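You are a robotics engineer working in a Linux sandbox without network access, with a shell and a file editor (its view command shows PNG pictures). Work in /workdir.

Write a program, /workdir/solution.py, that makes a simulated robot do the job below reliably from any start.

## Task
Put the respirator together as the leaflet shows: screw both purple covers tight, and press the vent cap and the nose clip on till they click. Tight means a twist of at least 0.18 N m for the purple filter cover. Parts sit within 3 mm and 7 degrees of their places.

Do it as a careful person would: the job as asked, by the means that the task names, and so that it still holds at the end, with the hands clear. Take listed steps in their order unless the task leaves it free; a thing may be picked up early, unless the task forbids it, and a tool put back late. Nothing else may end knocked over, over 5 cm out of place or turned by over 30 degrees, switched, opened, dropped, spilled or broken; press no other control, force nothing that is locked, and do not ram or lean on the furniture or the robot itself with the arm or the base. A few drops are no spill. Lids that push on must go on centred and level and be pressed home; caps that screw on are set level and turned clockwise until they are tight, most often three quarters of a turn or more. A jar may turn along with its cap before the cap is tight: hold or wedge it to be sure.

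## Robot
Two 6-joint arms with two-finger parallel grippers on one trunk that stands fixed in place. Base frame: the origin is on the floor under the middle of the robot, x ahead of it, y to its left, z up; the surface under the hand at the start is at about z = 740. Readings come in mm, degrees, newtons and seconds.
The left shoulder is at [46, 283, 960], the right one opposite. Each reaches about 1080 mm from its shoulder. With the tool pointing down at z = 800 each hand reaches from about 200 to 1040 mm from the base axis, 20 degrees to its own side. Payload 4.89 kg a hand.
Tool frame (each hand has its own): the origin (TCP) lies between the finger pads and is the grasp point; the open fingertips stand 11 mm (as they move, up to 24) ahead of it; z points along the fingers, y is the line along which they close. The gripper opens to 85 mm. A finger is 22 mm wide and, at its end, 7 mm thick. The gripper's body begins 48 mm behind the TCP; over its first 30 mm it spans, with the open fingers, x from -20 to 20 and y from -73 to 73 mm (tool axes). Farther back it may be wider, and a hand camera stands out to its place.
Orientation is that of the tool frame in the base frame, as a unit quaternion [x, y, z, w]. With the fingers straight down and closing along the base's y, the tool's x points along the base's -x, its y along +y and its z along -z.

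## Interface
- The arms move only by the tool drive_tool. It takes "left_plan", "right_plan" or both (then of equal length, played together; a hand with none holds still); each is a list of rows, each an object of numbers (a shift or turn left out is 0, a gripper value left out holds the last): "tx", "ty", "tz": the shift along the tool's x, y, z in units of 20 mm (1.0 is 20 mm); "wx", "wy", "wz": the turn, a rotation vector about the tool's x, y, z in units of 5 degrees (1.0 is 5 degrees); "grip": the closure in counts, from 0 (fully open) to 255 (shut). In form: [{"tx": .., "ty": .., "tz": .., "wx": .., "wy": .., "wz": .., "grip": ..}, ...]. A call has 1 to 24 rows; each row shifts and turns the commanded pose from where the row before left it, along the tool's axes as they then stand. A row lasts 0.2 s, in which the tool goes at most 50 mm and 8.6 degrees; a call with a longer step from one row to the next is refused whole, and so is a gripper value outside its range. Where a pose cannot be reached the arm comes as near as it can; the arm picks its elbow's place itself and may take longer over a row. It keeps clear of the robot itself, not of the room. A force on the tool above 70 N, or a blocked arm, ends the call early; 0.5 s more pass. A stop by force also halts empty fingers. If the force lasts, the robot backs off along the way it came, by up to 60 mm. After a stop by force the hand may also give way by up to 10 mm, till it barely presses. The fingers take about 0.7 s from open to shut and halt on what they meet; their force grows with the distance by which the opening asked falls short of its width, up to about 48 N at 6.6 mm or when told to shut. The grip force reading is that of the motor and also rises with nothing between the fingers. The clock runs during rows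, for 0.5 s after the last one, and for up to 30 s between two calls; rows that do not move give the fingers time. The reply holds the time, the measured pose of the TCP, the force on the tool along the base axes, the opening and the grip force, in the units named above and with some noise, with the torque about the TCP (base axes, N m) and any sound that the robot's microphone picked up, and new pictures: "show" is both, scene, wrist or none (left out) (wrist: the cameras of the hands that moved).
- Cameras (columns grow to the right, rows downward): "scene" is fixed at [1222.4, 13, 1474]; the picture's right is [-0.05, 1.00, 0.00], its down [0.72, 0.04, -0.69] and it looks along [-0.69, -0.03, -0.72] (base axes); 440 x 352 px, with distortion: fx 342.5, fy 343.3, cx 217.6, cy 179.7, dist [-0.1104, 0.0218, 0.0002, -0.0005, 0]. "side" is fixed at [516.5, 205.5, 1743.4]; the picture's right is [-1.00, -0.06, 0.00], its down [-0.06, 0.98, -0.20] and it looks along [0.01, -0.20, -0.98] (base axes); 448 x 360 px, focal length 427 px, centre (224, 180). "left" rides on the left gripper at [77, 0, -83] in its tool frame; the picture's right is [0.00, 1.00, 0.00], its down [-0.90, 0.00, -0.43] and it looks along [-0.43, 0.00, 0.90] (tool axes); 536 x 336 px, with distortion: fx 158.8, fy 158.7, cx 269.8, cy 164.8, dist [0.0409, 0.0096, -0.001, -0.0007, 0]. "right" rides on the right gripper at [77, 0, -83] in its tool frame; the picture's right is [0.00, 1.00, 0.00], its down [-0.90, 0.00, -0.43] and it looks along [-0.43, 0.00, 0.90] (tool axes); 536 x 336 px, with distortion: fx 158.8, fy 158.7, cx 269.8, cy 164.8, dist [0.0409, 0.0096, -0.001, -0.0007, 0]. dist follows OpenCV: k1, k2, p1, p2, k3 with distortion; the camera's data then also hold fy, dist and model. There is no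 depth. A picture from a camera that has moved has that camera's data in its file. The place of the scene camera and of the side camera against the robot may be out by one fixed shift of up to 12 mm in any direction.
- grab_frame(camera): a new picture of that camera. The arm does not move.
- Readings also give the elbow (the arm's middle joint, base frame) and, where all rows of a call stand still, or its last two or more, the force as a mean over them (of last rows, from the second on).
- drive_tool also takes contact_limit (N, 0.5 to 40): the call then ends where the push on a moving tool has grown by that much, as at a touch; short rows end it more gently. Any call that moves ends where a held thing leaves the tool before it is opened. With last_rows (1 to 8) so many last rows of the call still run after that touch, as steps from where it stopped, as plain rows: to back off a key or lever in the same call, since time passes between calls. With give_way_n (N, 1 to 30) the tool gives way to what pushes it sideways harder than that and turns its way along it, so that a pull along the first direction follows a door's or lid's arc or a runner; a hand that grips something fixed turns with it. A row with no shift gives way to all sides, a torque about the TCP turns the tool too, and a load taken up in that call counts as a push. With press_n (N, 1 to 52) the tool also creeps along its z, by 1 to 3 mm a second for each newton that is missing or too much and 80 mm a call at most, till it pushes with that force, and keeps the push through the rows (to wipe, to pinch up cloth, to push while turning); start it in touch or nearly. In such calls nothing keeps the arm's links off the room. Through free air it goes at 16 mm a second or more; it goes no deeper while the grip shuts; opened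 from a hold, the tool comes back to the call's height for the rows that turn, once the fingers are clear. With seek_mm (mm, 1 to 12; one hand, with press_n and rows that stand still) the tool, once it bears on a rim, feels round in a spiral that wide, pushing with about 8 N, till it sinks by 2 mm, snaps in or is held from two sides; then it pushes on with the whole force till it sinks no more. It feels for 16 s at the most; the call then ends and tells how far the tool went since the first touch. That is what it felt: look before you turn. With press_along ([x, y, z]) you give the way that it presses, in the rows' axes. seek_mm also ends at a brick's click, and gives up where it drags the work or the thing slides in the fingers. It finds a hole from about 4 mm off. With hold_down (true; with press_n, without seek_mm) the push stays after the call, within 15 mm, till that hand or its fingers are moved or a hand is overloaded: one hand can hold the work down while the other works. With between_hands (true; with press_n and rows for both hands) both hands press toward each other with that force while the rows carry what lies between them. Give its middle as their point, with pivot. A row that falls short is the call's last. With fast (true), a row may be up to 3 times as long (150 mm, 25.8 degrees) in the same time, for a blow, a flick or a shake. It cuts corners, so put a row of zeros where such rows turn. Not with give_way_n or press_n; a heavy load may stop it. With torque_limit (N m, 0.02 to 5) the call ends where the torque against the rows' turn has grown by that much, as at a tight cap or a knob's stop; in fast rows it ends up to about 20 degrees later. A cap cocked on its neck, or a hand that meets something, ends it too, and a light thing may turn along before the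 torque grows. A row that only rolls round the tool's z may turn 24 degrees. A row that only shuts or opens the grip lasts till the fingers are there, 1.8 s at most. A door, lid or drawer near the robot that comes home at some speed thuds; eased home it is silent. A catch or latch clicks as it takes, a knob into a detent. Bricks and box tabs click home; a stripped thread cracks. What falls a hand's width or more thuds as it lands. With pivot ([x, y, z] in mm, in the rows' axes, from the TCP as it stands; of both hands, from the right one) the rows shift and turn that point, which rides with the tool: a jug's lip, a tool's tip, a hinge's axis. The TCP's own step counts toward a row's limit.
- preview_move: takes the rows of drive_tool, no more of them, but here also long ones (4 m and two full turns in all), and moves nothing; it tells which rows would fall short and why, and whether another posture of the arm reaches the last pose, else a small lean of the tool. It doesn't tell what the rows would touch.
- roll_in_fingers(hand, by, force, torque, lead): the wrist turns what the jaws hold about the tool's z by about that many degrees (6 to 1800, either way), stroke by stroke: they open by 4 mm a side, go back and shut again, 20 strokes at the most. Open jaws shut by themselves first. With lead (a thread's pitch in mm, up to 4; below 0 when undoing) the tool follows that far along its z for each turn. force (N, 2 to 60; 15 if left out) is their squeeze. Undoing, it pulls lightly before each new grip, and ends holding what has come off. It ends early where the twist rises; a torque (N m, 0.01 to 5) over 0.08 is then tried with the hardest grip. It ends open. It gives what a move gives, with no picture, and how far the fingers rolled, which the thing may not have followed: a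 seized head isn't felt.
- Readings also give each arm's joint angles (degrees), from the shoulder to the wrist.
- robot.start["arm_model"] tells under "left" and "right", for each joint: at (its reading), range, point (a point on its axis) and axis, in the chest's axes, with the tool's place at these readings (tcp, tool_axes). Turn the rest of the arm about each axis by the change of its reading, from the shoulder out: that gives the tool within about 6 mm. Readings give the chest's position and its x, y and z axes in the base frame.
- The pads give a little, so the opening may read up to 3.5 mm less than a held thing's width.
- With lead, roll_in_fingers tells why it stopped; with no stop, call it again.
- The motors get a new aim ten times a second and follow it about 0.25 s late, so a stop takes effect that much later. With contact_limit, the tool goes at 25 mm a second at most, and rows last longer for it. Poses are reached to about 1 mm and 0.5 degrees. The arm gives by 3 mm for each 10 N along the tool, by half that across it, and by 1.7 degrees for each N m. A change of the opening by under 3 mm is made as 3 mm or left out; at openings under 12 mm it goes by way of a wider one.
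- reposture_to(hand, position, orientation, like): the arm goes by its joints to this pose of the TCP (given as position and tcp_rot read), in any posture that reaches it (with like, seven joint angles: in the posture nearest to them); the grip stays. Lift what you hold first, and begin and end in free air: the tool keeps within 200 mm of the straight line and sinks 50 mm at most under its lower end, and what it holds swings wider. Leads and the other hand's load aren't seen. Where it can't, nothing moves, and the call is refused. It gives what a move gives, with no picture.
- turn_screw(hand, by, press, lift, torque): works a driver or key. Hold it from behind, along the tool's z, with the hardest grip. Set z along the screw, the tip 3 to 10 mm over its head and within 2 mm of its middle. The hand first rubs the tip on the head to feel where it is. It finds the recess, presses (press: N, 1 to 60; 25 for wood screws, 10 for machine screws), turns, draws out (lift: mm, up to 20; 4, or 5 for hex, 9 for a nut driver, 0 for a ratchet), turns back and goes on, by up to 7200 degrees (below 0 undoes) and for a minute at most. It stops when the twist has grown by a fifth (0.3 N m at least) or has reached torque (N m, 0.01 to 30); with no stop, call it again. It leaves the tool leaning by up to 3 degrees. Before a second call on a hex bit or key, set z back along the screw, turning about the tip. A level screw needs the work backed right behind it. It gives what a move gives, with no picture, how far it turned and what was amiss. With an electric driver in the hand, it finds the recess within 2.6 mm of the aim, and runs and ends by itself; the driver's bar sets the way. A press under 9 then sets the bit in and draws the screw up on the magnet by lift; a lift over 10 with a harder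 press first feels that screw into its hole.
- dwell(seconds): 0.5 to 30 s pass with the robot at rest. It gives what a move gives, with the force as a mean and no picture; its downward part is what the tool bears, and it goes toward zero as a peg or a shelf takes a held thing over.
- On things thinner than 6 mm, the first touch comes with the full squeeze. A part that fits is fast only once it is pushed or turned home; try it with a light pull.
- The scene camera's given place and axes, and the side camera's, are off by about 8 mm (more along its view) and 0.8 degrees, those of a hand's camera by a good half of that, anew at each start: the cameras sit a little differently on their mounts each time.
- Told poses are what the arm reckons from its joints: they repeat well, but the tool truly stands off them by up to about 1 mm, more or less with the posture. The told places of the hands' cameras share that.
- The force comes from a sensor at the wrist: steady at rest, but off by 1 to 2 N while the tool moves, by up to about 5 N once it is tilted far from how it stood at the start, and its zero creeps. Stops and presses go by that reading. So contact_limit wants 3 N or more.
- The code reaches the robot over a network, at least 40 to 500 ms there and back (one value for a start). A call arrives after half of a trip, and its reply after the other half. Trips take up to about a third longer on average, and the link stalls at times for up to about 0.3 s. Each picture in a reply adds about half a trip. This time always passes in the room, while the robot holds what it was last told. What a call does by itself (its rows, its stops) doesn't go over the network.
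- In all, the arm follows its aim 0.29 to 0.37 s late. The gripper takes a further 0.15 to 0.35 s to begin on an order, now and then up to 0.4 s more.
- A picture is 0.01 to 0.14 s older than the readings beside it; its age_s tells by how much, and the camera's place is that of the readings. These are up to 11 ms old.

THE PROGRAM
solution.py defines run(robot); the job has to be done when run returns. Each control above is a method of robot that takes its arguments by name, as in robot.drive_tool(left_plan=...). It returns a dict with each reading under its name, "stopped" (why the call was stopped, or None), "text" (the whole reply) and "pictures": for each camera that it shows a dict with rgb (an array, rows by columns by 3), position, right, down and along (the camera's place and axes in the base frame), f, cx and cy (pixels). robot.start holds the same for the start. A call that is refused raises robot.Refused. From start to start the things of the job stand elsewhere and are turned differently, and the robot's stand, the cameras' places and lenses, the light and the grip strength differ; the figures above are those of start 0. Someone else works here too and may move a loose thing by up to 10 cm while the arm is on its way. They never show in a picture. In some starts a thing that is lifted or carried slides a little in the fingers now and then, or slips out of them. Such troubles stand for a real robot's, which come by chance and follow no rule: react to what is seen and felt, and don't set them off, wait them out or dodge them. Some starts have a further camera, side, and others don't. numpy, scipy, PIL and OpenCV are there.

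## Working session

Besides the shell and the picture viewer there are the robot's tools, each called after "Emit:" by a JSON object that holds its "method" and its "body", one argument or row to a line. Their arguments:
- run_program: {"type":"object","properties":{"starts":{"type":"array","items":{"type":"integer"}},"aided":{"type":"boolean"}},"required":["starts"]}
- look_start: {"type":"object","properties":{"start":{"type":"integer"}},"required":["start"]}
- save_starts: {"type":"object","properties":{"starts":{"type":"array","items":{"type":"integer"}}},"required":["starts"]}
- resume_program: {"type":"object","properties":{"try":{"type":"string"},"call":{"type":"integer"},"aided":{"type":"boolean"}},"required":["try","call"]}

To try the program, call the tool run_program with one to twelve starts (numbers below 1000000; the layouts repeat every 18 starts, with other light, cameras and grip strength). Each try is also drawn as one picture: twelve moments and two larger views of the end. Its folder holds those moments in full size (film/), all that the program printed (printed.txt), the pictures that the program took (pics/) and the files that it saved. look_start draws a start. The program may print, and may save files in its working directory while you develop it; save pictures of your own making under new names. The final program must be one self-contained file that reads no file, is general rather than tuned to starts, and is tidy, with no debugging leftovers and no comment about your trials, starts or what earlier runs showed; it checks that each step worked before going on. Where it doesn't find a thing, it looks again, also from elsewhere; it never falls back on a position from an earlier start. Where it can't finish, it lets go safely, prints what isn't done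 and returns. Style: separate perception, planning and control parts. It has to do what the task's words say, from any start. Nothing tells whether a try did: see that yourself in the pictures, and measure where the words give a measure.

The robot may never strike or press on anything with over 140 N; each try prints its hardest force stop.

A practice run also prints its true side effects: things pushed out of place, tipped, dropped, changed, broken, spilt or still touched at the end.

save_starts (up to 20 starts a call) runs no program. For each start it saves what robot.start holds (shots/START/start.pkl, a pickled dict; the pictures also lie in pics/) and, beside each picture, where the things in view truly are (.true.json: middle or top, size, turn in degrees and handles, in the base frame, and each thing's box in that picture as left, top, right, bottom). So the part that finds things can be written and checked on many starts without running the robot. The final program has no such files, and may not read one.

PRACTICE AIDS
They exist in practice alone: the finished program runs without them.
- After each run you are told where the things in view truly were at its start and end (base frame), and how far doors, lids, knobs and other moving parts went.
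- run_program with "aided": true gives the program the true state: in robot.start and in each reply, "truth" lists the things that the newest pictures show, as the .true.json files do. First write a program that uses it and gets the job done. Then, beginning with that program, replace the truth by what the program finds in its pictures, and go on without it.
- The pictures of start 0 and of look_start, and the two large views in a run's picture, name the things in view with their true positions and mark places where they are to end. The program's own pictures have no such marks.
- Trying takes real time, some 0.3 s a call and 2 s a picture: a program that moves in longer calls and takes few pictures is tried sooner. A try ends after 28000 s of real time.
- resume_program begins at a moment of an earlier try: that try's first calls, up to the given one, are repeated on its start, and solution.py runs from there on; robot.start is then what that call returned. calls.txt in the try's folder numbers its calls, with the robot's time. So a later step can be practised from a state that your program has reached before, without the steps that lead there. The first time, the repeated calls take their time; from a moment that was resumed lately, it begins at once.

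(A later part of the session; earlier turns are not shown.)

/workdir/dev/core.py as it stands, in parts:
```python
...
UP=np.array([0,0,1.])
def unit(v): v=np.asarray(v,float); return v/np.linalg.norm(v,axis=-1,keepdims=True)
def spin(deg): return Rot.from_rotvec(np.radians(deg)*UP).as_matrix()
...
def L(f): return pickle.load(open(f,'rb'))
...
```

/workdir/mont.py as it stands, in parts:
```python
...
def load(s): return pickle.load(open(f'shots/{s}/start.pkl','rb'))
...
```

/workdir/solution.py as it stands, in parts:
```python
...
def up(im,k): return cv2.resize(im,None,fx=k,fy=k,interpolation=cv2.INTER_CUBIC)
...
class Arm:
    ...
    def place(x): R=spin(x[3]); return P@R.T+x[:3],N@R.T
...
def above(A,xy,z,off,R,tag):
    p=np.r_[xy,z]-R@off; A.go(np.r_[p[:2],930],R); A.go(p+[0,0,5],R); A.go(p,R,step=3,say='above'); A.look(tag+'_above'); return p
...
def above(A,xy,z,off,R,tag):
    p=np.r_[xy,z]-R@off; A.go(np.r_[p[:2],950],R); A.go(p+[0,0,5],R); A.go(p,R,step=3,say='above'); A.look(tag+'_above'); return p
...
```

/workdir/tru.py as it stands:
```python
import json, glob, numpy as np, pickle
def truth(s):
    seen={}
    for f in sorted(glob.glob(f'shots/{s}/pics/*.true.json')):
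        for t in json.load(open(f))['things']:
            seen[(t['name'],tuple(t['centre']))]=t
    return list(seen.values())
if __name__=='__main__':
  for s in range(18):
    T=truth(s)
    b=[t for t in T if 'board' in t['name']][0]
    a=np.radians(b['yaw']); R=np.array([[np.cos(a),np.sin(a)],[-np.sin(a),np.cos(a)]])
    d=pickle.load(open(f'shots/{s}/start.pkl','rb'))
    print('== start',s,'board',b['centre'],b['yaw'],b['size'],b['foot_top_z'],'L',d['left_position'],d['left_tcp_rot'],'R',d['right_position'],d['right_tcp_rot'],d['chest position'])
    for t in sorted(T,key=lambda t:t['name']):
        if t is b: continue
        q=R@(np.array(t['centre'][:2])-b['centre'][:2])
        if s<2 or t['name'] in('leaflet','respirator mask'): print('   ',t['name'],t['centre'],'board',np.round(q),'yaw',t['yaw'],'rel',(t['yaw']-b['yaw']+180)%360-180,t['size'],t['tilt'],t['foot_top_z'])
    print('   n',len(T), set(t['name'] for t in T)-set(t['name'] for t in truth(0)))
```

```bash
cd /workdir; cat > dev/reach.py <<'E'
import sys; sys.path.insert(0,'.'); sys.path.insert(0,'dev')
from core import *
from tru import truth
def att(yaw,lean=0):
    a=np.radians(yaw); x=np.array([np.cos(a),np.sin(a),0]); z=-UP
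    return np.column_stack([x,np.cross(z,x),z])@Rot.from_rotvec([0,np.radians(lean),0]).as_matrix()
class Reach:
    def __init__(s,start,hand):
        m=start['arm_model'][hand]; C=np.array(start['chest axes']).T; o=np.array(start['chest position'])
        P=np.array(m['point'])@C.T+o; A=np.array(m['axis'])@C.T; tcp=C@m['tcp']+o; T=np.array(m['tool_axes'])
        s.base=np.r_[P[0,:2],P[1,2]]; a=A[1]; flat=lambda v:np.linalg.norm(v-a*(v@a))
        s.span=flat(P[3]-P[1])+flat(P[4]-P[3]); s.side=(P[6]-P[0])@a; s.link=flat(np.cross(P[6]-P[5],A[6])); s.tool=(tcp-P[5])@(C@T[2])
    def __call__(s,p,R):
        W=p-s.tool*R[:,2]-s.base; phi=np.arctan2(W[1],W[0])-np.arcsin(s.side/np.hypot(*W[:2]))
        a=np.array([-np.sin(phi),np.cos(phi),0]); out=unit(np.cross(R[:,2],a))
        C=W-s.link*out-s.side*a
        return s.span-np.linalg.norm(C),np.degrees(np.arctan2(out@R[:,1],-out@R[:,0])),np.degrees(phi)
if __name__=='__main__':
  for k in range(18):
    d=L(f'shots/{k}/start.pkl'); Rs={h:Reach(d,h) for h in('left','right')}
    if k==0:
        for h in Rs: print(vars(Rs[h]),Rs[h](np.array(d[h+'_position']),att(180)),Rs[h](np.array(d[h+'_position']),att(170)),d[h+'_joint angles'])
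        print(Rs['right'](np.array([608.1,-101.1,860.4]),att(135)))
    T=truth(k); m=[t for t in T if 'mask' in t['name']][0]
    cups=[np.r_[m['centre'][:2],0]+spin(m['yaw'])@[x,y,0]+[0,0,900] for x,y in((46,0),(-46,0),(0,-52),(0,46))]
    print(k,d['chest position'],'seats R',[int(Rs['right'](c,att(0))[0]) for c in cups],'L',[int(Rs['left'](c,att(0))[0]) for c in cups])
    out=[]
    for t in sorted(T,key=lambda t:t['name']):
        n=t['name'].split()[0]
        if n in('leaflet','teal','respirator') or t['centre'][2]<700: continue
        p=np.r_[t['centre'][:2],860]; r,l=Rs['right'](p,att(0))[0],Rs['left'](p,att(0))[0]
        if r<25: out.append(f'{n}:R{r:.0f}/L{l:.0f}')
    print('     ',' '.join(out))
E
python3 dev/reach.py
```

```text
{'base': array([ 60.1, 419.9, 959.9]), 'span': np.float64(816.9340096260415), 'side': np.float64(-133.99294999999998), 'link': np.float64(0.016814863865133298), 'tool': np.float64(242.07909000000004)} (np.float64(203.14417616879814), np.float64(-5.909320747728465), np.float64(-5.909320747728471)) (np.float64(203.14417616879814), np.float64(4.090679252271524), np.float64(-5.909320747728471)) [5.9, 8.7, 0.0, 99.4, 108.1, 90.0, 5.9]
{'base': array([  60.1, -420.1,  959.9]), 'span': np.float64(817.0519367744828), 'side': np.float64(134.02031), 'link': np.float64(0.024164284033746316), 'tool': np.float64(242.0609199999999)} (np.float64(188.8793457013537), np.float64(2.3644679109468663), np.float64(2.3644679109468587)) (np.float64(188.8793457013537), np.float64(12.364467910946853), np.float64(2.3644679109468587)) [2.3, 6.5, 0.0, 96.2, 102.7, 90.0, 2.2]
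(np.float64(181.12959808329379), np.float64(63.002348729150526), np.float64(18.002348729150523))
0 [0.1, -0.1, 959.9] seats R [171, 137, 107, 197] L [49, -41, 3, 1]
      blue:R-174/L-77 grey:R-155/L38 purple:R-49/L-44 silver:R23/L-51 white:R-68/L75
1 [-0.2, 0.1, 960.0] seats R [27, -44, 21, -36] L [-57, -45, 1, -95]
      blue:R-133/L-105 orange:R-74/L65 purple:R-256/L-30 silver:R-253/L-210 white:R-174/L-13
2 [-0.1, 0.1, 960.0] seats R [91, 3, 58, 34] L [14, -1, 58, -36]
      blue:R-120/L-83 blue:R-58/L-55 grey:R19/L200 orange:R-70/L110 purple:R-76/L24 silver:R-270/L-148 white:R-167/L32
3 [-0.0, 0.0, 959.9] seats R [102, 13, 66, 48] L [63, 46, 106, 11]
      blue:R-9/L231 blue:R-156/L156 blue:R-100/L53 grey:R-177/L-87 orange:R-68/L156 purple:R-239/L-30 silver:R-235/L81 white:R-164/L75
4 [-0.1, -0.0, 960.0] seats R [138, 51, 107, 81] L [18, 8, 65, -30]
      blue:R-43/L-64 grey:R-97/L143 orange:R-20/L130 silver:R-177/L-123 white:R-118/L55
5 [-0.2, 0.0, 959.9] seats R [26, 10, -30, 64] L [29, -58, -30, -2]
      blue:R-160/L116 grey:R-81/L17 orange:R-70/L110 purple:R-202/L-111 silver:R-61/L174 white:R-168/L32
6 [0.1, -0.1, 960.2] seats R [10, 94, 32, 68] L [-18, -12, -65, 30]
      blue:R-243/L36 blue:R22/L148 grey:R-241/L-48 grey:R-100/L-31 orange:R-70/L110 purple:R-229/L-154 silver:R-161/L91 white:R-167/L32
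7 [-0.2, 0.0, 959.9] seats R [102, 13, 66, 48] L [63, 46, 106, 11]
      blue:R-251/L-44 grey:R-82/L78 orange:R-68/L155 silver:R-151/L153 white:R-164/L74
8 [0.0, 0.2, 960.1] seats R [129, 43, 102, 70] L [-28, -37, 19, -76]
      blue:R-76/L122 grey:R-50/L-109 orange:R-17/L87 purple:R-21/L4 white:R-117/L15
9 [0.2, 0.1, 959.8] seats R [103, 20, 80, 43] L [-80, -89, -32, -129]
      blue:R-199/L-52 blue:R-147/L7 blue:R25/L37 grey:R-55/L-61 orange:R-32/L35 purple:R-197/L-188 white:R-133/L-36
10 [-0.0, 0.1, 960.1] seats R [91, 3, 58, 34] L [14, -1, 58, -36]
      grey:R15/L140 orange:R-70/L110 purple:R-279/L-140 silver:R-63/L37 white:R-167/L32
11 [-0.2, 0.0, 960.1] seats R [75, -10, 47, 17] L [-35, -50, 9, -86]
      blue:R14/L141 grey:R-190/L52 orange:R-74/L65 purple:R-158/L-105 silver:R-73/L-80 white:R-174/L-12
12 [0.1, 0.2, 960.0] seats R [123, 37, 96, 64] L [-30, -40, 17, -79]
      blue:R-110/L80 blue:R-117/L-137 grey:R-38/L-40 orange:R-24/L82 purple:R-189/L17 silver:R-225/L-144 white:R-123/L10
13 [0.2, 0.1, 960.1] seats R [0, -6, -52, 43] L [154, 68, 94, 124]
      blue:R-212/L23 orange:R-119/L175 purple:R-263/L-97 silver:R-58/L201 white:R-213/L88
14 [-0.1, 0.0, 960.1] seats R [122, 37, 95, 63] L [-30, -40, 16, -79]
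      orange:R-24/L82 purple:R-236/L-124 silver:R-86/L-93 white:R-124/L10
15 [-0.4, 0.1, 960.1] seats R [138, 51, 107, 81] L [18, 7, 65, -30]
      blue:R-213/L-72 blue:R-106/L141 grey:R-50/L-13 orange:R-20/L130 purple:R-193/L61 silver:R-42/L-77 white:R-118/L55
16 [0.0, -0.0, 960.1] seats R [122, 37, 95, 63] L [-30, -40, 17, -79]
      grey:R-43/L-13 orange:R-25/L82 purple:R-222/L-179 white:R-124/L10
17 [0.1, -0.1, 960.0] seats R [43, -44, 10, -12] L [6, -14, 47, -46]
      blue:R12/L158 grey:R-300/L-3 orange:R-120/L88 purple:R-217/L-121 silver:R-135/L-19 white:R-217/L6
```

```bash
cd /workdir; sed -i 's/s.link=flat(np.cross(P\[6\]-P\[5\],A\[6\]))/s.link=abs((P[6]-P[5])@A[5])/' dev/reach.py; python3 dev/reach.py | cut -c1-200
```

```text
{'base': array([ 60.1, 419.9, 959.9]), 'span': np.float64(816.9340096260415), 'side': np.float64(-133.99294999999998), 'link': np.float64(100.05254000000001), 'tool': np.float64(242.07909000000004)} (
{'base': array([  60.1, -420.1,  959.9]), 'span': np.float64(817.0519367744828), 'side': np.float64(134.02031), 'link': np.float64(100.02699000000004), 'tool': np.float64(242.0609199999999)} (np.float
(np.float64(278.12064324728544), np.float64(63.002348729150526), np.float64(18.002348729150523))
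0 [0.1, -0.1, 959.9] seats R [266, 233, 204, 292] L [146, 56, 100, 98]
      blue:R-75/L22 grey:R-56/L136
1 [-0.2, 0.1, 960.0] seats R [124, 52, 118, 60] L [40, 52, 98, 2]
      blue:R-35/L-7 orange:R24/L162 purple:R-157/L68 silver:R-154/L-111 white:R-75/L86
2 [-0.1, 0.1, 960.0] seats R [187, 100, 155, 131] L [111, 95, 155, 60]
      blue:R-21/L15 purple:R22/L122 silver:R-171/L-50 white:R-69/L130
3 [-0.0, 0.0, 959.9] seats R [198, 110, 162, 145] L [159, 143, 202, 108]
      blue:R-57/L253 blue:R-1/L151 grey:R-79/L12 purple:R-141/L68 silver:R-136/L178 white:R-65/L172
4 [-0.1, -0.0, 960.0] seats R [234, 147, 203, 177] L [115, 105, 162, 66]
      grey:R1/L240 silver:R-79/L-24 white:R-20/L153
5 [-0.2, 0.0, 959.9] seats R [123, 107, 66, 160] L [125, 39, 66, 94]
      blue:R-61/L214 grey:R17/L116 purple:R-103/L-13 white:R-69/L130
6 [0.1, -0.1, 960.2] seats R [107, 191, 129, 165] L [78, 84, 31, 127]
      blue:R-144/L134 grey:R-142/L50 grey:R-1/L67 purple:R-130/L-55 silver:R-62/L188 white:R-69/L130
7 [-0.2, 0.0, 959.9] seats R [198, 110, 162, 144] L [159, 142, 202, 108]
      blue:R-152/L54 grey:R17/L176 silver:R-53/L251 white:R-66/L172
8 [0.0, 0.2, 960.1] seats R [225, 140, 198, 166] L [69, 60, 116, 20]
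      blue:R22/L220 white:R-19/L113
9 [0.2, 0.1, 959.8] seats R [199, 117, 177, 139] L [16, 7, 64, -31]
      blue:R-100/L46 blue:R-49/L105 purple:R-98/L-90 white:R-34/L62
10 [-0.0, 0.1, 960.1] seats R [187, 100, 155, 131] L [111, 95, 155, 60]
      purple:R-180/L-42 white:R-69/L130
11 [-0.2, 0.0, 960.1] seats R [172, 86, 144, 114] L [62, 47, 106, 11]
      grey:R-91/L150 orange:R24/L163 purple:R-59/L-6 white:R-75/L86
12 [0.1, 0.2, 960.0] seats R [218, 134, 192, 160] L [66, 57, 114, 18]
      blue:R-12/L178 blue:R-18/L-38 purple:R-91/L115 silver:R-126/L-46 white:R-25/L108
13 [0.2, 0.1, 960.1] seats R [97, 90, 44, 140] L [250, 165, 190, 220]
      blue:R-114/L121 orange:R-21/L272 purple:R-164/L2 white:R-115/L186
14 [-0.1, 0.0, 960.1] seats R [218, 134, 191, 160] L [66, 57, 113, 18]
      purple:R-137/L-25 silver:R13/L5 white:R-25/L108
15 [-0.4, 0.1, 960.1] seats R [233, 147, 203, 177] L [115, 104, 161, 66]
      blue:R-114/L26 blue:R-7/L239 purple:R-94/L158 white:R-20/L153
16 [0.0, -0.0, 960.1] seats R [218, 134, 191, 160] L [67, 57, 114, 18]
      purple:R-123/L-80 white:R-25/L108
17 [0.1, -0.1, 960.0] seats R [140, 52, 107, 84] L [103, 82, 143, 50]
      grey:R-201/L95 orange:R-21/L186 purple:R-118/L-22 silver:R-36/L80 white:R-119/L104
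```

```bash
mkdir -p /workdir/src; cd /workdir; cat > src/a_geometry.py <<'E'
"""Puts a respirator together: valves, rings, nose clip, vent cap, cartridges, discs, covers.

Lengths are in mm, angles in degrees and forces in N, in the robot's base frame.
A pose is [x, y, z, yaw, lean_x, lean_y]: a place, a turn about the vertical, and then a tilt that
swings the downward axis toward the level vector `lean`, whose length is the angle.
"""
from dataclasses import dataclass

import cv2
import numpy as np
from scipy.optimize import least_squares
from scipy.spatial.transform import Rotation

# ======================================================================================
# Geometry
# ======================================================================================

UP = np.array([0.0, 0.0, 1.0])
FLIP = np.diag([1.0, -1.0, -1.0])
CAMERA = np.array([77.0, 0.0, -83.0])       # a hand's camera, in the tool frame
TABLE = 740.0


def norm(v):
    return np.linalg.norm(v, axis=-1)


def unit(v):
    return v / np.maximum(norm(v), 1e-9)[..., None]


def wrap(angle, period=360.0):
    return (angle + period / 2) % period - period / 2


def bearing(angle):
    return np.array([np.cos(np.radians(angle)), np.sin(np.radians(angle))])


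def turn(degrees):
    return Rotation.from_rotvec(np.radians(degrees)).as_matrix()


def make_pose(xy, z, yaw=0.0, lean=(0.0, 0.0)):
    return np.array([xy[0], xy[1], z, yaw, lean[0], lean[1]], float)


def raised(pose, height):
    return pose + [0, 0, height, 0, 0, 0]


def axes(pose):
    """Axes of a thing at this pose; its z points up."""
    return turn([pose[5], -pose[4], 0]) @ turn([0, 0, pose[3]])


def tool_axes(pose):
    """Axes of a tool at this pose; its z points down and its camera lies toward the yaw."""
    return axes(pose) @ FLIP


def pose_from_axes(place, frame, near_yaw=0.0):
    lean = -unit(frame[:2, 2]) * np.degrees(np.arccos(np.clip(frame[2, 2], -1, 1)))
    level = turn([lean[1], -lean[0], 0]).T @ frame
    yaw = np.degrees(np.arctan2(level[1, 0], level[0, 0]))
    return np.r_[place, near_yaw + wrap(yaw - near_yaw), lean]


def to_world(pose, points):
    return np.asarray(points, float) @ axes(pose).T + pose[:3]


def to_local(pose, points):
    return (np.asarray(points, float) - pose[:3]) @ axes(pose)


def circle(radius, z, count=60):
    """Points of a circle and their outward normals."""
    out = np.c_[bearing(np.arange(count) * 360 / count).T, np.zeros(count)]
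    return out * radius + z * UP, out


def rounded(width, depth, radius, z, step=3.0):
    """Points of a rectangle with round corners and their outward normals."""
    points, normals = [], []
    for side in range(4):
        a, b = (width / 2, depth / 2) if side % 2 == 0 else (depth / 2, width / 2)
        count = max(1, round(2 * (b - radius) / step))
        along = ((np.arange(count) + 0.5) / count * 2 - 1) * (b - radius)
        bend = max(2, round(radius * np.pi / 2 / step))
        arc = np.c_[bearing((np.arange(bend) + 0.5) * 90 / bend).T, np.zeros(bend)]
        frame = turn([0, 0, 90 * side]).T
        points += [np.c_[np.full(count, a), along, np.full(count, z)] @ frame,
                   (arc * radius + [a - radius, b - radius, z]) @ frame]
        normals += [np.tile(frame[0], (count, 1)), arc @ frame]
    return np.vstack(points), np.vstack(normals)


def tip_ahead(opening):
    """How far the fingertips stand ahead of the TCP."""
    return np.interp(opening, [0, 18.4, 32.4, 45.4, 58.3, 72.4, 85.3], [24.2, 24.2, 23.4, 21.9, 19.3, 15.6, 11.0])


class Reach:
    """Closed-form reach of one arm, from the model that the robot gives."""

    def __init__(self, start, side):
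        model = start["arm_model"][side]
        chest, origin = np.array(start["chest axes"]).T, np.array(start["chest position"])
        point, axis = np.array(model["point"]) @ chest.T + origin, np.array(model["axis"]) @ chest.T
        across = axis[1]
        self.base = np.r_[point[0, :2], point[1, 2]]
        self.span = sum(norm(np.cross(point[b] - point[a], across)) for a, b in ((1, 3), (3, 4)))
        self.offset = (point[6] - point[0]) @ across
        self.link = abs((point[6] - point[5]) @ axis[5])
        self.tool = abs((chest @ model["tcp"] + origin - point[5]) @ axis[6])
        self.roll_limit = model["range"][6][1]

    def _wrist(self, pose):
        down = tool_axes(pose)[:, 2]
        wrist = pose[:3] - self.tool * down - self.base
        heading = np.degrees(np.arctan2(wrist[1], wrist[0]) - np.arcsin(np.clip(self.offset / norm(wrist[:2]), -1, 1)))
        across = np.r_[bearing(heading + 90), 0]
        return wrist - self.link * unit(np.cross(down, across)) - self.offset * across, heading

    def heading(self, xy):
        """Bearing along which the arm stretches to this place."""
        return self._wrist(make_pose(xy, TABLE))[1]

    def roll(self, pose):
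        """Angle of the last joint, clockwise from above."""
        return self._wrist(pose)[1] + 180 - pose[3]

    def slack(self, pose):
        """Length that the arm has to spare at this pose; far below zero where the wrist can't roll so far."""
        if abs(self.roll(pose)) > self.roll_limit - 9:
            return -999.0
        return self.span - norm(self._wrist(pose)[0])

E
cat > src/d_control.py <<'E'

# ======================================================================================
# Control
# ======================================================================================


class Blocked(Exception):
    """A move that should have been free was stopped."""


class Dropped(Exception):
    """The held part left the fingers."""


class Hand:
    """One arm with its gripper and camera."""

    def __init__(self, robot, side):
        self.robot, self.side = robot, side
        self.reach = Reach(robot.start, side)
        self.reply = robot.start
        self.aim = make_pose((0, 0), 0, 180)        # the commanded pose, as far as it is known
        self.aim = self.pose
        self.mount = np.zeros(6)                    # how the camera sits off its told place
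        self.clicked = False

    def read(self, name):
        return np.array(self.reply[f"{self.side}_{name}"], float)

    @property
    def pose(self):
        frame = Rotation.from_quat(self.read("tcp_rot")).as_matrix() @ FLIP
        return pose_from_axes(self.read("position"), frame, self.aim[3])

    @property
    def opening(self):
        return float(self.read("gripper_width"))

    def _take(self, reply):
        self.reply = reply
        heard = " ".join(line for line in reply["text"].splitlines() if "heard" in line)
        self.clicked |= "snap" in heard or "click" in heard
        return reply["stopped"]

    def _drive(self, rows, **options):
        stopped = self._take(self.robot.drive_tool(**{self.side + "_plan": rows}, **options))
        if stopped and "left the tool" in stopped:
            self.aim = self.pose
            raise Dropped()
        return stopped

    def _rows(self, path, step):
        rows, at = [], self.aim
        for goal in path:
            change = goal - at
            count = int(np.ceil(max(norm(change[:3]) / step, norm(change[3:]) / 7.5, 0.01)))
            for _ in range(count):
                frame, after = tool_axes(at), at + change / count
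                spin = Rotation.from_matrix(frame.T @ tool_axes(after)).as_rotvec(degrees=True)
                values = np.r_[(after - at)[:3] @ frame / 20, spin / 5]
                rows.append(dict(zip(("tx", "ty", "tz", "wx", "wy", "wz"), values.tolist())))
                at = after
        return rows

    def _follow(self, path, step, **options):
        rows = self._rows(path, step)
        for first in range(0, len(rows), 24):
            stopped = self._drive(rows[first:first + 24], **options)
            if stopped:
                self.aim = self.pose
                return stopped
        self.aim = np.array(path[-1], float)
        return None

    def move(self, *path, step=45.0):
        """Goes through poses in free air, and learns from where the tool ends what was truly commanded."""
        if self._follow(path, step):
            raise Blocked()
        error = self.pose - self.aim
        self.aim = self.aim + error * np.repeat([1 if norm(error[:3]) > 1.5 else 0.3, 1 if norm(error[3:]) > 1 else 0.3], 3)

    def feel(self, goal, step=1.0, force=4.0):
        """Goes straight toward a pose and stops at a touch, which it tells."""
        start = self.aim
        if not self._follow([goal], step, contact_limit=force):
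            return False
        way = unit((goal - start)[:3])
        self.aim = np.r_[start[:3] + way * ((self.pose - start)[:3] @ way), goal[3:]]
        return True

    def grip(self, opening):
        counts = np.interp(opening, [0, 4.3, 11.2, 18.4, 32.4, 45.4, 58.3, 72.4, 85.3],
                           [255, 240, 220, 200, 160, 120, 80, 40, 0])
        self._drive([{"grip": float(counts)}])

    def rest(self):
        self._take(self.robot.dwell(seconds=0.5))

    def look(self):
        self.rest()
        return View(self.robot.grab_frame(camera=self.side)["pictures"][self.side], self.mount, self.pose)

E
cat > dev/collect.py <<'E'
import pickle
class View:
    def __init__(s,pic,mount,pose): s.pic=pic; s.pose=pose
def run(robot):
    H={s:Hand(robot,s) for s in('left','right')}; log=[]; T={}
    def note(tr):
        for t in tr or []:
            for k in [k for k in T if k[0]==t['name'] and np.hypot(k[1]-t['centre'][0],k[2]-t['centre'][1])<8]: del T[k]
            T[(t['name'],)+tuple(t['centre'][:2])]=t
    note(robot.start['truth'])
    def snap(h,tag,**k):
        h.rest(); r=robot.grab_frame(camera=h.side); note(r['truth'])
        log.append(dict(tag=tag,side=h.side,pic=r['pictures'][h.side],pose=h.pose,truth=r['truth'],**k))
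    def overhead(h,P,height,yaw,extra=0,back=0):
        for lean in range(0,36,4):
            tilt=lean*bearing(h.reach.heading(P[:2]))+extra*bearing(yaw); p=make_pose((0,0),0,yaw,tilt)
            p[:3]=P+height*UP-tool_axes(p)@CAMERA+np.r_[back*bearing(yaw),0]
            if h.reach.slack(p)>12 and tilt@bearing(yaw)>-3: return p
    def go(h,p):
        z=max(min(p[2],h.aim[2]),900); a=h.aim.copy(); b=p.copy(); a[2]=max(a[2],z); b[2]=max(b[2],z); h.move(a,b,p); 
        if norm((h.pose-p)[:3])>1.5: print('miss',(h.pose-p).round(1),h.reach.slack(p)); h.move(p)
    def park(h): go(h,make_pose((420,480*(1 if h.side=='left' else -1)),1080,180))
    find=lambda n:[t for t in T.values() if n in t['name']]
    b=find('board')[0]; B=make_pose(b['centre'][:2],749,b['yaw']); m=find('mask')[0]; M=np.r_[m['centre'][:2],749]
    park(H['left'])
    for side,xs,yaw in(('right',(270,100),225),('left',(-270,-100),45)):
        h=H[side]
        for x in xs:
            go(h,overhead(h,to_world(B,[x,0,0]),300,yaw)); snap(h,'survey')
        hd=h.reach.heading(M[:2])
        for roll,height,extra,back in[(-155,230,0,20),(-155,310,16,0),(-90,310,0,20),(-90,230,12,0),(0,230,0,20),(0,300,0,-0),(90,230,0,20),(90,310,12,0),(155,310,0,20),(155,230,16,0)][::1 if side=='right' else -1]:
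            p=overhead(h,M,height,hd+180-roll,extra,back)
            if p is None: print('no view',side,roll,height); continue
            go(h,p); snap(h,'plate')
        parts=[t for t in T.values() if t['name'].split()[0] in('blue','orange','grey','white','purple','silver','yellow') and abs(t['centre'][2]-760)<20 and np.all(np.abs(to_local(B,t['centre'])[:2])<[400,185])]
        for t in sorted(parts,key=lambda t:to_local(B,t['centre'])[0]):
            P=np.r_[t['centre'][:2],749]
            if (to_local(B,P)[0]>-60)!=(side=='right'): continue
            ps=[overhead(h,P,190,h.reach.heading(P[:2])+180-r) for r in(np.random.uniform(-150,150),np.sign(h.reach.roll(h.aim))*150)]
            p=[p for p in ps if p is not None][0]
            if norm(P-M)<170: p[2]=max(p[2],880)
            go(h,p); snap(h,'top',name=t['name'],at=t['centre'])
            if t['tilt']>10:
                for yaw2,back in((45,60),(225,60),(135,70),(135,-50)):
                    p=overhead(h,P,170,yaw2,0,back)
                    if p is not None: go(h,p); snap(h,'tilted',name=t['name'],at=t['centre'])
        park(h)
    start={k:v for k,v in robot.start.items()}
    pickle.dump(dict(start=start,log=log,truth=list(T.values())),open('data.pkl','wb'))
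E
cat src/a_geometry.py src/d_control.py dev/collect.py > solution.py; python3 -c "import solution"
```

```text
(no output)
```

Emit:
{"method": "run_program", "body": {
  "starts": [19,26],
  "aided": true
}}

```text
start 19: the program ran to its end; ended at 207 s after 124 calls; force stops 0; side effects: none; picture: runs/014_start19/film.png
truly, at the start (base frame, mm): respirator mask middle [783.0, -42.0, 789.0], turned -115.0 degrees; blue valve disc middle [895.0, 31.0, 754.0], turned -107.0 degrees; blue valve disc middle [454.0, -58.0, 751.0], turned 72.0 degrees; blue valve disc middle [438.0, -153.0, 754.0], turned -154.0 degrees; orange sealing ring middle [755.0, 136.0, 759.0], turned -135.0 degrees; grey filter cartridge middle [639.0, -165.0, 762.0], turned -119.0 degrees; white filter disc middle [851.0, 175.0, 759.0], turned -135.0 degrees; orange sealing ring middle [543.0, -76.0, 759.0], turned -135.0 degrees; grey filter cartridge middle [710.0, -229.0, 762.0], turned 120.0 degrees; white filter disc middle [504.0, -172.0, 759.0], turned -135.0 degrees; purple filter cover middle [890.0, 259.0, 769.0], turned 175.0 degrees; purple filter cover middle [550.0, -320.0, 769.0], turned 10.0 degrees; silver vent cap middle [1018.0, 54.0, 759.0], turned -17.0 degrees; yellow nose clip middle [651.0, 47.0, 755.0], turned -62.0 degrees; leaflet middle [906.0, -268.0, 873.0], turned -134.0 degrees; teal project board middle [716.0, -37.0, 748.0], turned -135.0 degrees
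truly, at the end (base frame, mm): respirator mask middle [783.0, -42.0, 789.0], turned -115.0 degrees; blue valve disc middle [895.0, 31.0, 754.0], turned -107.0 degrees; blue valve disc middle [454.0, -58.0, 751.0], turned 72.0 degrees; blue valve disc middle [438.0, -153.0, 754.0], turned -154.0 degrees; orange sealing ring middle [755.0, 136.0, 759.0], turned -135.0 degrees; grey filter cartridge middle [639.0, -165.0, 762.0], turned -119.0 degrees; white filter disc middle [851.0, 175.0, 759.0], turned -135.0 degrees; orange sealing ring middle [543.0, -76.0, 759.0], turned -135.0 degrees; grey filter cartridge middle [710.0, -229.0, 762.0], turned 120.0 degrees; white filter disc middle [504.0, -172.0, 759.0], turned -135.0 degrees; purple filter cover middle [890.0, 259.0, 769.0], turned 175.0 degrees; purple filter cover middle [550.0, -320.0, 769.0], turned 10.0 degrees; silver vent cap middle [1018.0, 54.0, 759.0], turned -17.0 degrees; yellow nose clip middle [651.0, 47.0, 755.0], turned -62.0 degrees
no view right 0 300
no view left 0 300
no view left 0 230

start 26: the program ran to its end; ended at 188 s after 125 calls; force stops 0; side effects: none; picture: runs/014_start26/film.png
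truly, at the start (base frame, mm): respirator mask middle [710.0, -111.0, 789.0], turned -135.0 degrees; blue valve disc middle [713.0, 188.0, 754.0], turned 141.0 degrees; blue valve disc middle [493.0, -18.0, 752.0], turned -119.0 degrees; blue valve disc middle [400.0, -168.0, 754.0], turned 145.0 degrees; orange sealing ring middle [713.0, 97.0, 759.0], turned -135.0 degrees; grey filter cartridge middle [849.0, -63.0, 762.0], turned -46.0 degrees; white filter disc middle [809.0, 137.0, 759.0], turned -135.0 degrees; orange sealing ring middle [502.0, -115.0, 759.0], turned -135.0 degrees; grey filter cartridge middle [614.0, -256.0, 762.0], turned 28.0 degrees; white filter disc middle [463.0, -211.0, 759.0], turned -135.0 degrees; purple filter cover middle [769.0, 25.0, 769.0], turned 65.0 degrees; purple filter cover middle [383.0, -261.0, 769.0], turned -43.0 degrees; silver vent cap middle [658.0, 17.0, 759.0], turned 166.0 degrees; yellow nose clip middle [562.0, -56.0, 755.0], turned 43.0 degrees; leaflet middle [875.0, -320.0, 873.0], turned -130.0 degrees; teal project board middle [675.0, -76.0, 748.0], turned -135.0 degrees
truly, at the end (base frame, mm): respirator mask middle [710.0, -111.0, 789.0], turned -135.0 degrees; blue valve disc middle [713.0, 188.0, 754.0], turned 141.0 degrees; blue valve disc middle [493.0, -18.0, 752.0], turned -119.0 degrees; blue valve disc middle [400.0, -168.0, 754.0], turned 145.0 degrees; orange sealing ring middle [713.0, 97.0, 759.0], turned -135.0 degrees; grey filter cartridge middle [849.0, -63.0, 762.0], turned -46.0 degrees; white filter disc middle [809.0, 137.0, 759.0], turned -135.0 degrees; orange sealing ring middle [502.0, -115.0, 759.0], turned -135.0 degrees; grey filter cartridge middle [614.0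, -256.0, 762.0], turned 28.0 degrees; white filter disc middle [463.0, -211.0, 759.0], turned -135.0 degrees; purple filter cover middle [769.0, 25.0, 769.0], turned 65.0 degrees; purple filter cover middle [383.0, -261.0, 769.0], turned -43.0 degrees; silver vent cap middle [658.0, 17.0, 759.0], turned 166.0 degrees; yellow nose clip middle [562.0, -56.0, 755.0], turned 43.0 degrees
miss [-1.3 -0.9 -0.9 -0.1 -0.1 -0.1] 53.1956851278876
no view left 0 300
no view left 0 230
```

```bash
cd /workdir; cat > dev/dv.py <<'E'
import pickle, glob, numpy as np, cv2
def L(f): return pickle.load(open(f,'rb'))
def gam(im,g=0.7): return (255*(np.clip(im,0,255)/255.)**g).astype(np.uint8)
def up(im,k): return cv2.resize(im,None,fx=k,fy=k,interpolation=cv2.INTER_CUBIC)
def sheet(ims,cols,name='view/a.png',labels=None):
    ims=[np.ascontiguousarray(np.clip(i,0,255).astype(np.uint8)[...,::-1]) for i in ims]
    for i,l in zip(ims,labels or []): cv2.putText(i,str(l),(2,12),0,0.42,(0,0,255),1,cv2.LINE_AA)
    while len(ims)%cols: ims.append(ims[0]*0)
    cv2.imwrite(name,np.vstack([np.hstack(ims[i:i+cols]) for i in range(0,len(ims),cols)]))
E
python3 -c "
import sys; sys.path.insert(0,'dev')
from dv import *
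d=L('runs/014_start19/data.pkl'); l=d['log']
sheet([e['pic']['rgb'] for e in l if e['tag']=='survey']+[e['pic']['rgb'] for e in l if e['tag']=='plate'][:5],3)
"
```

```text
(no output)
```

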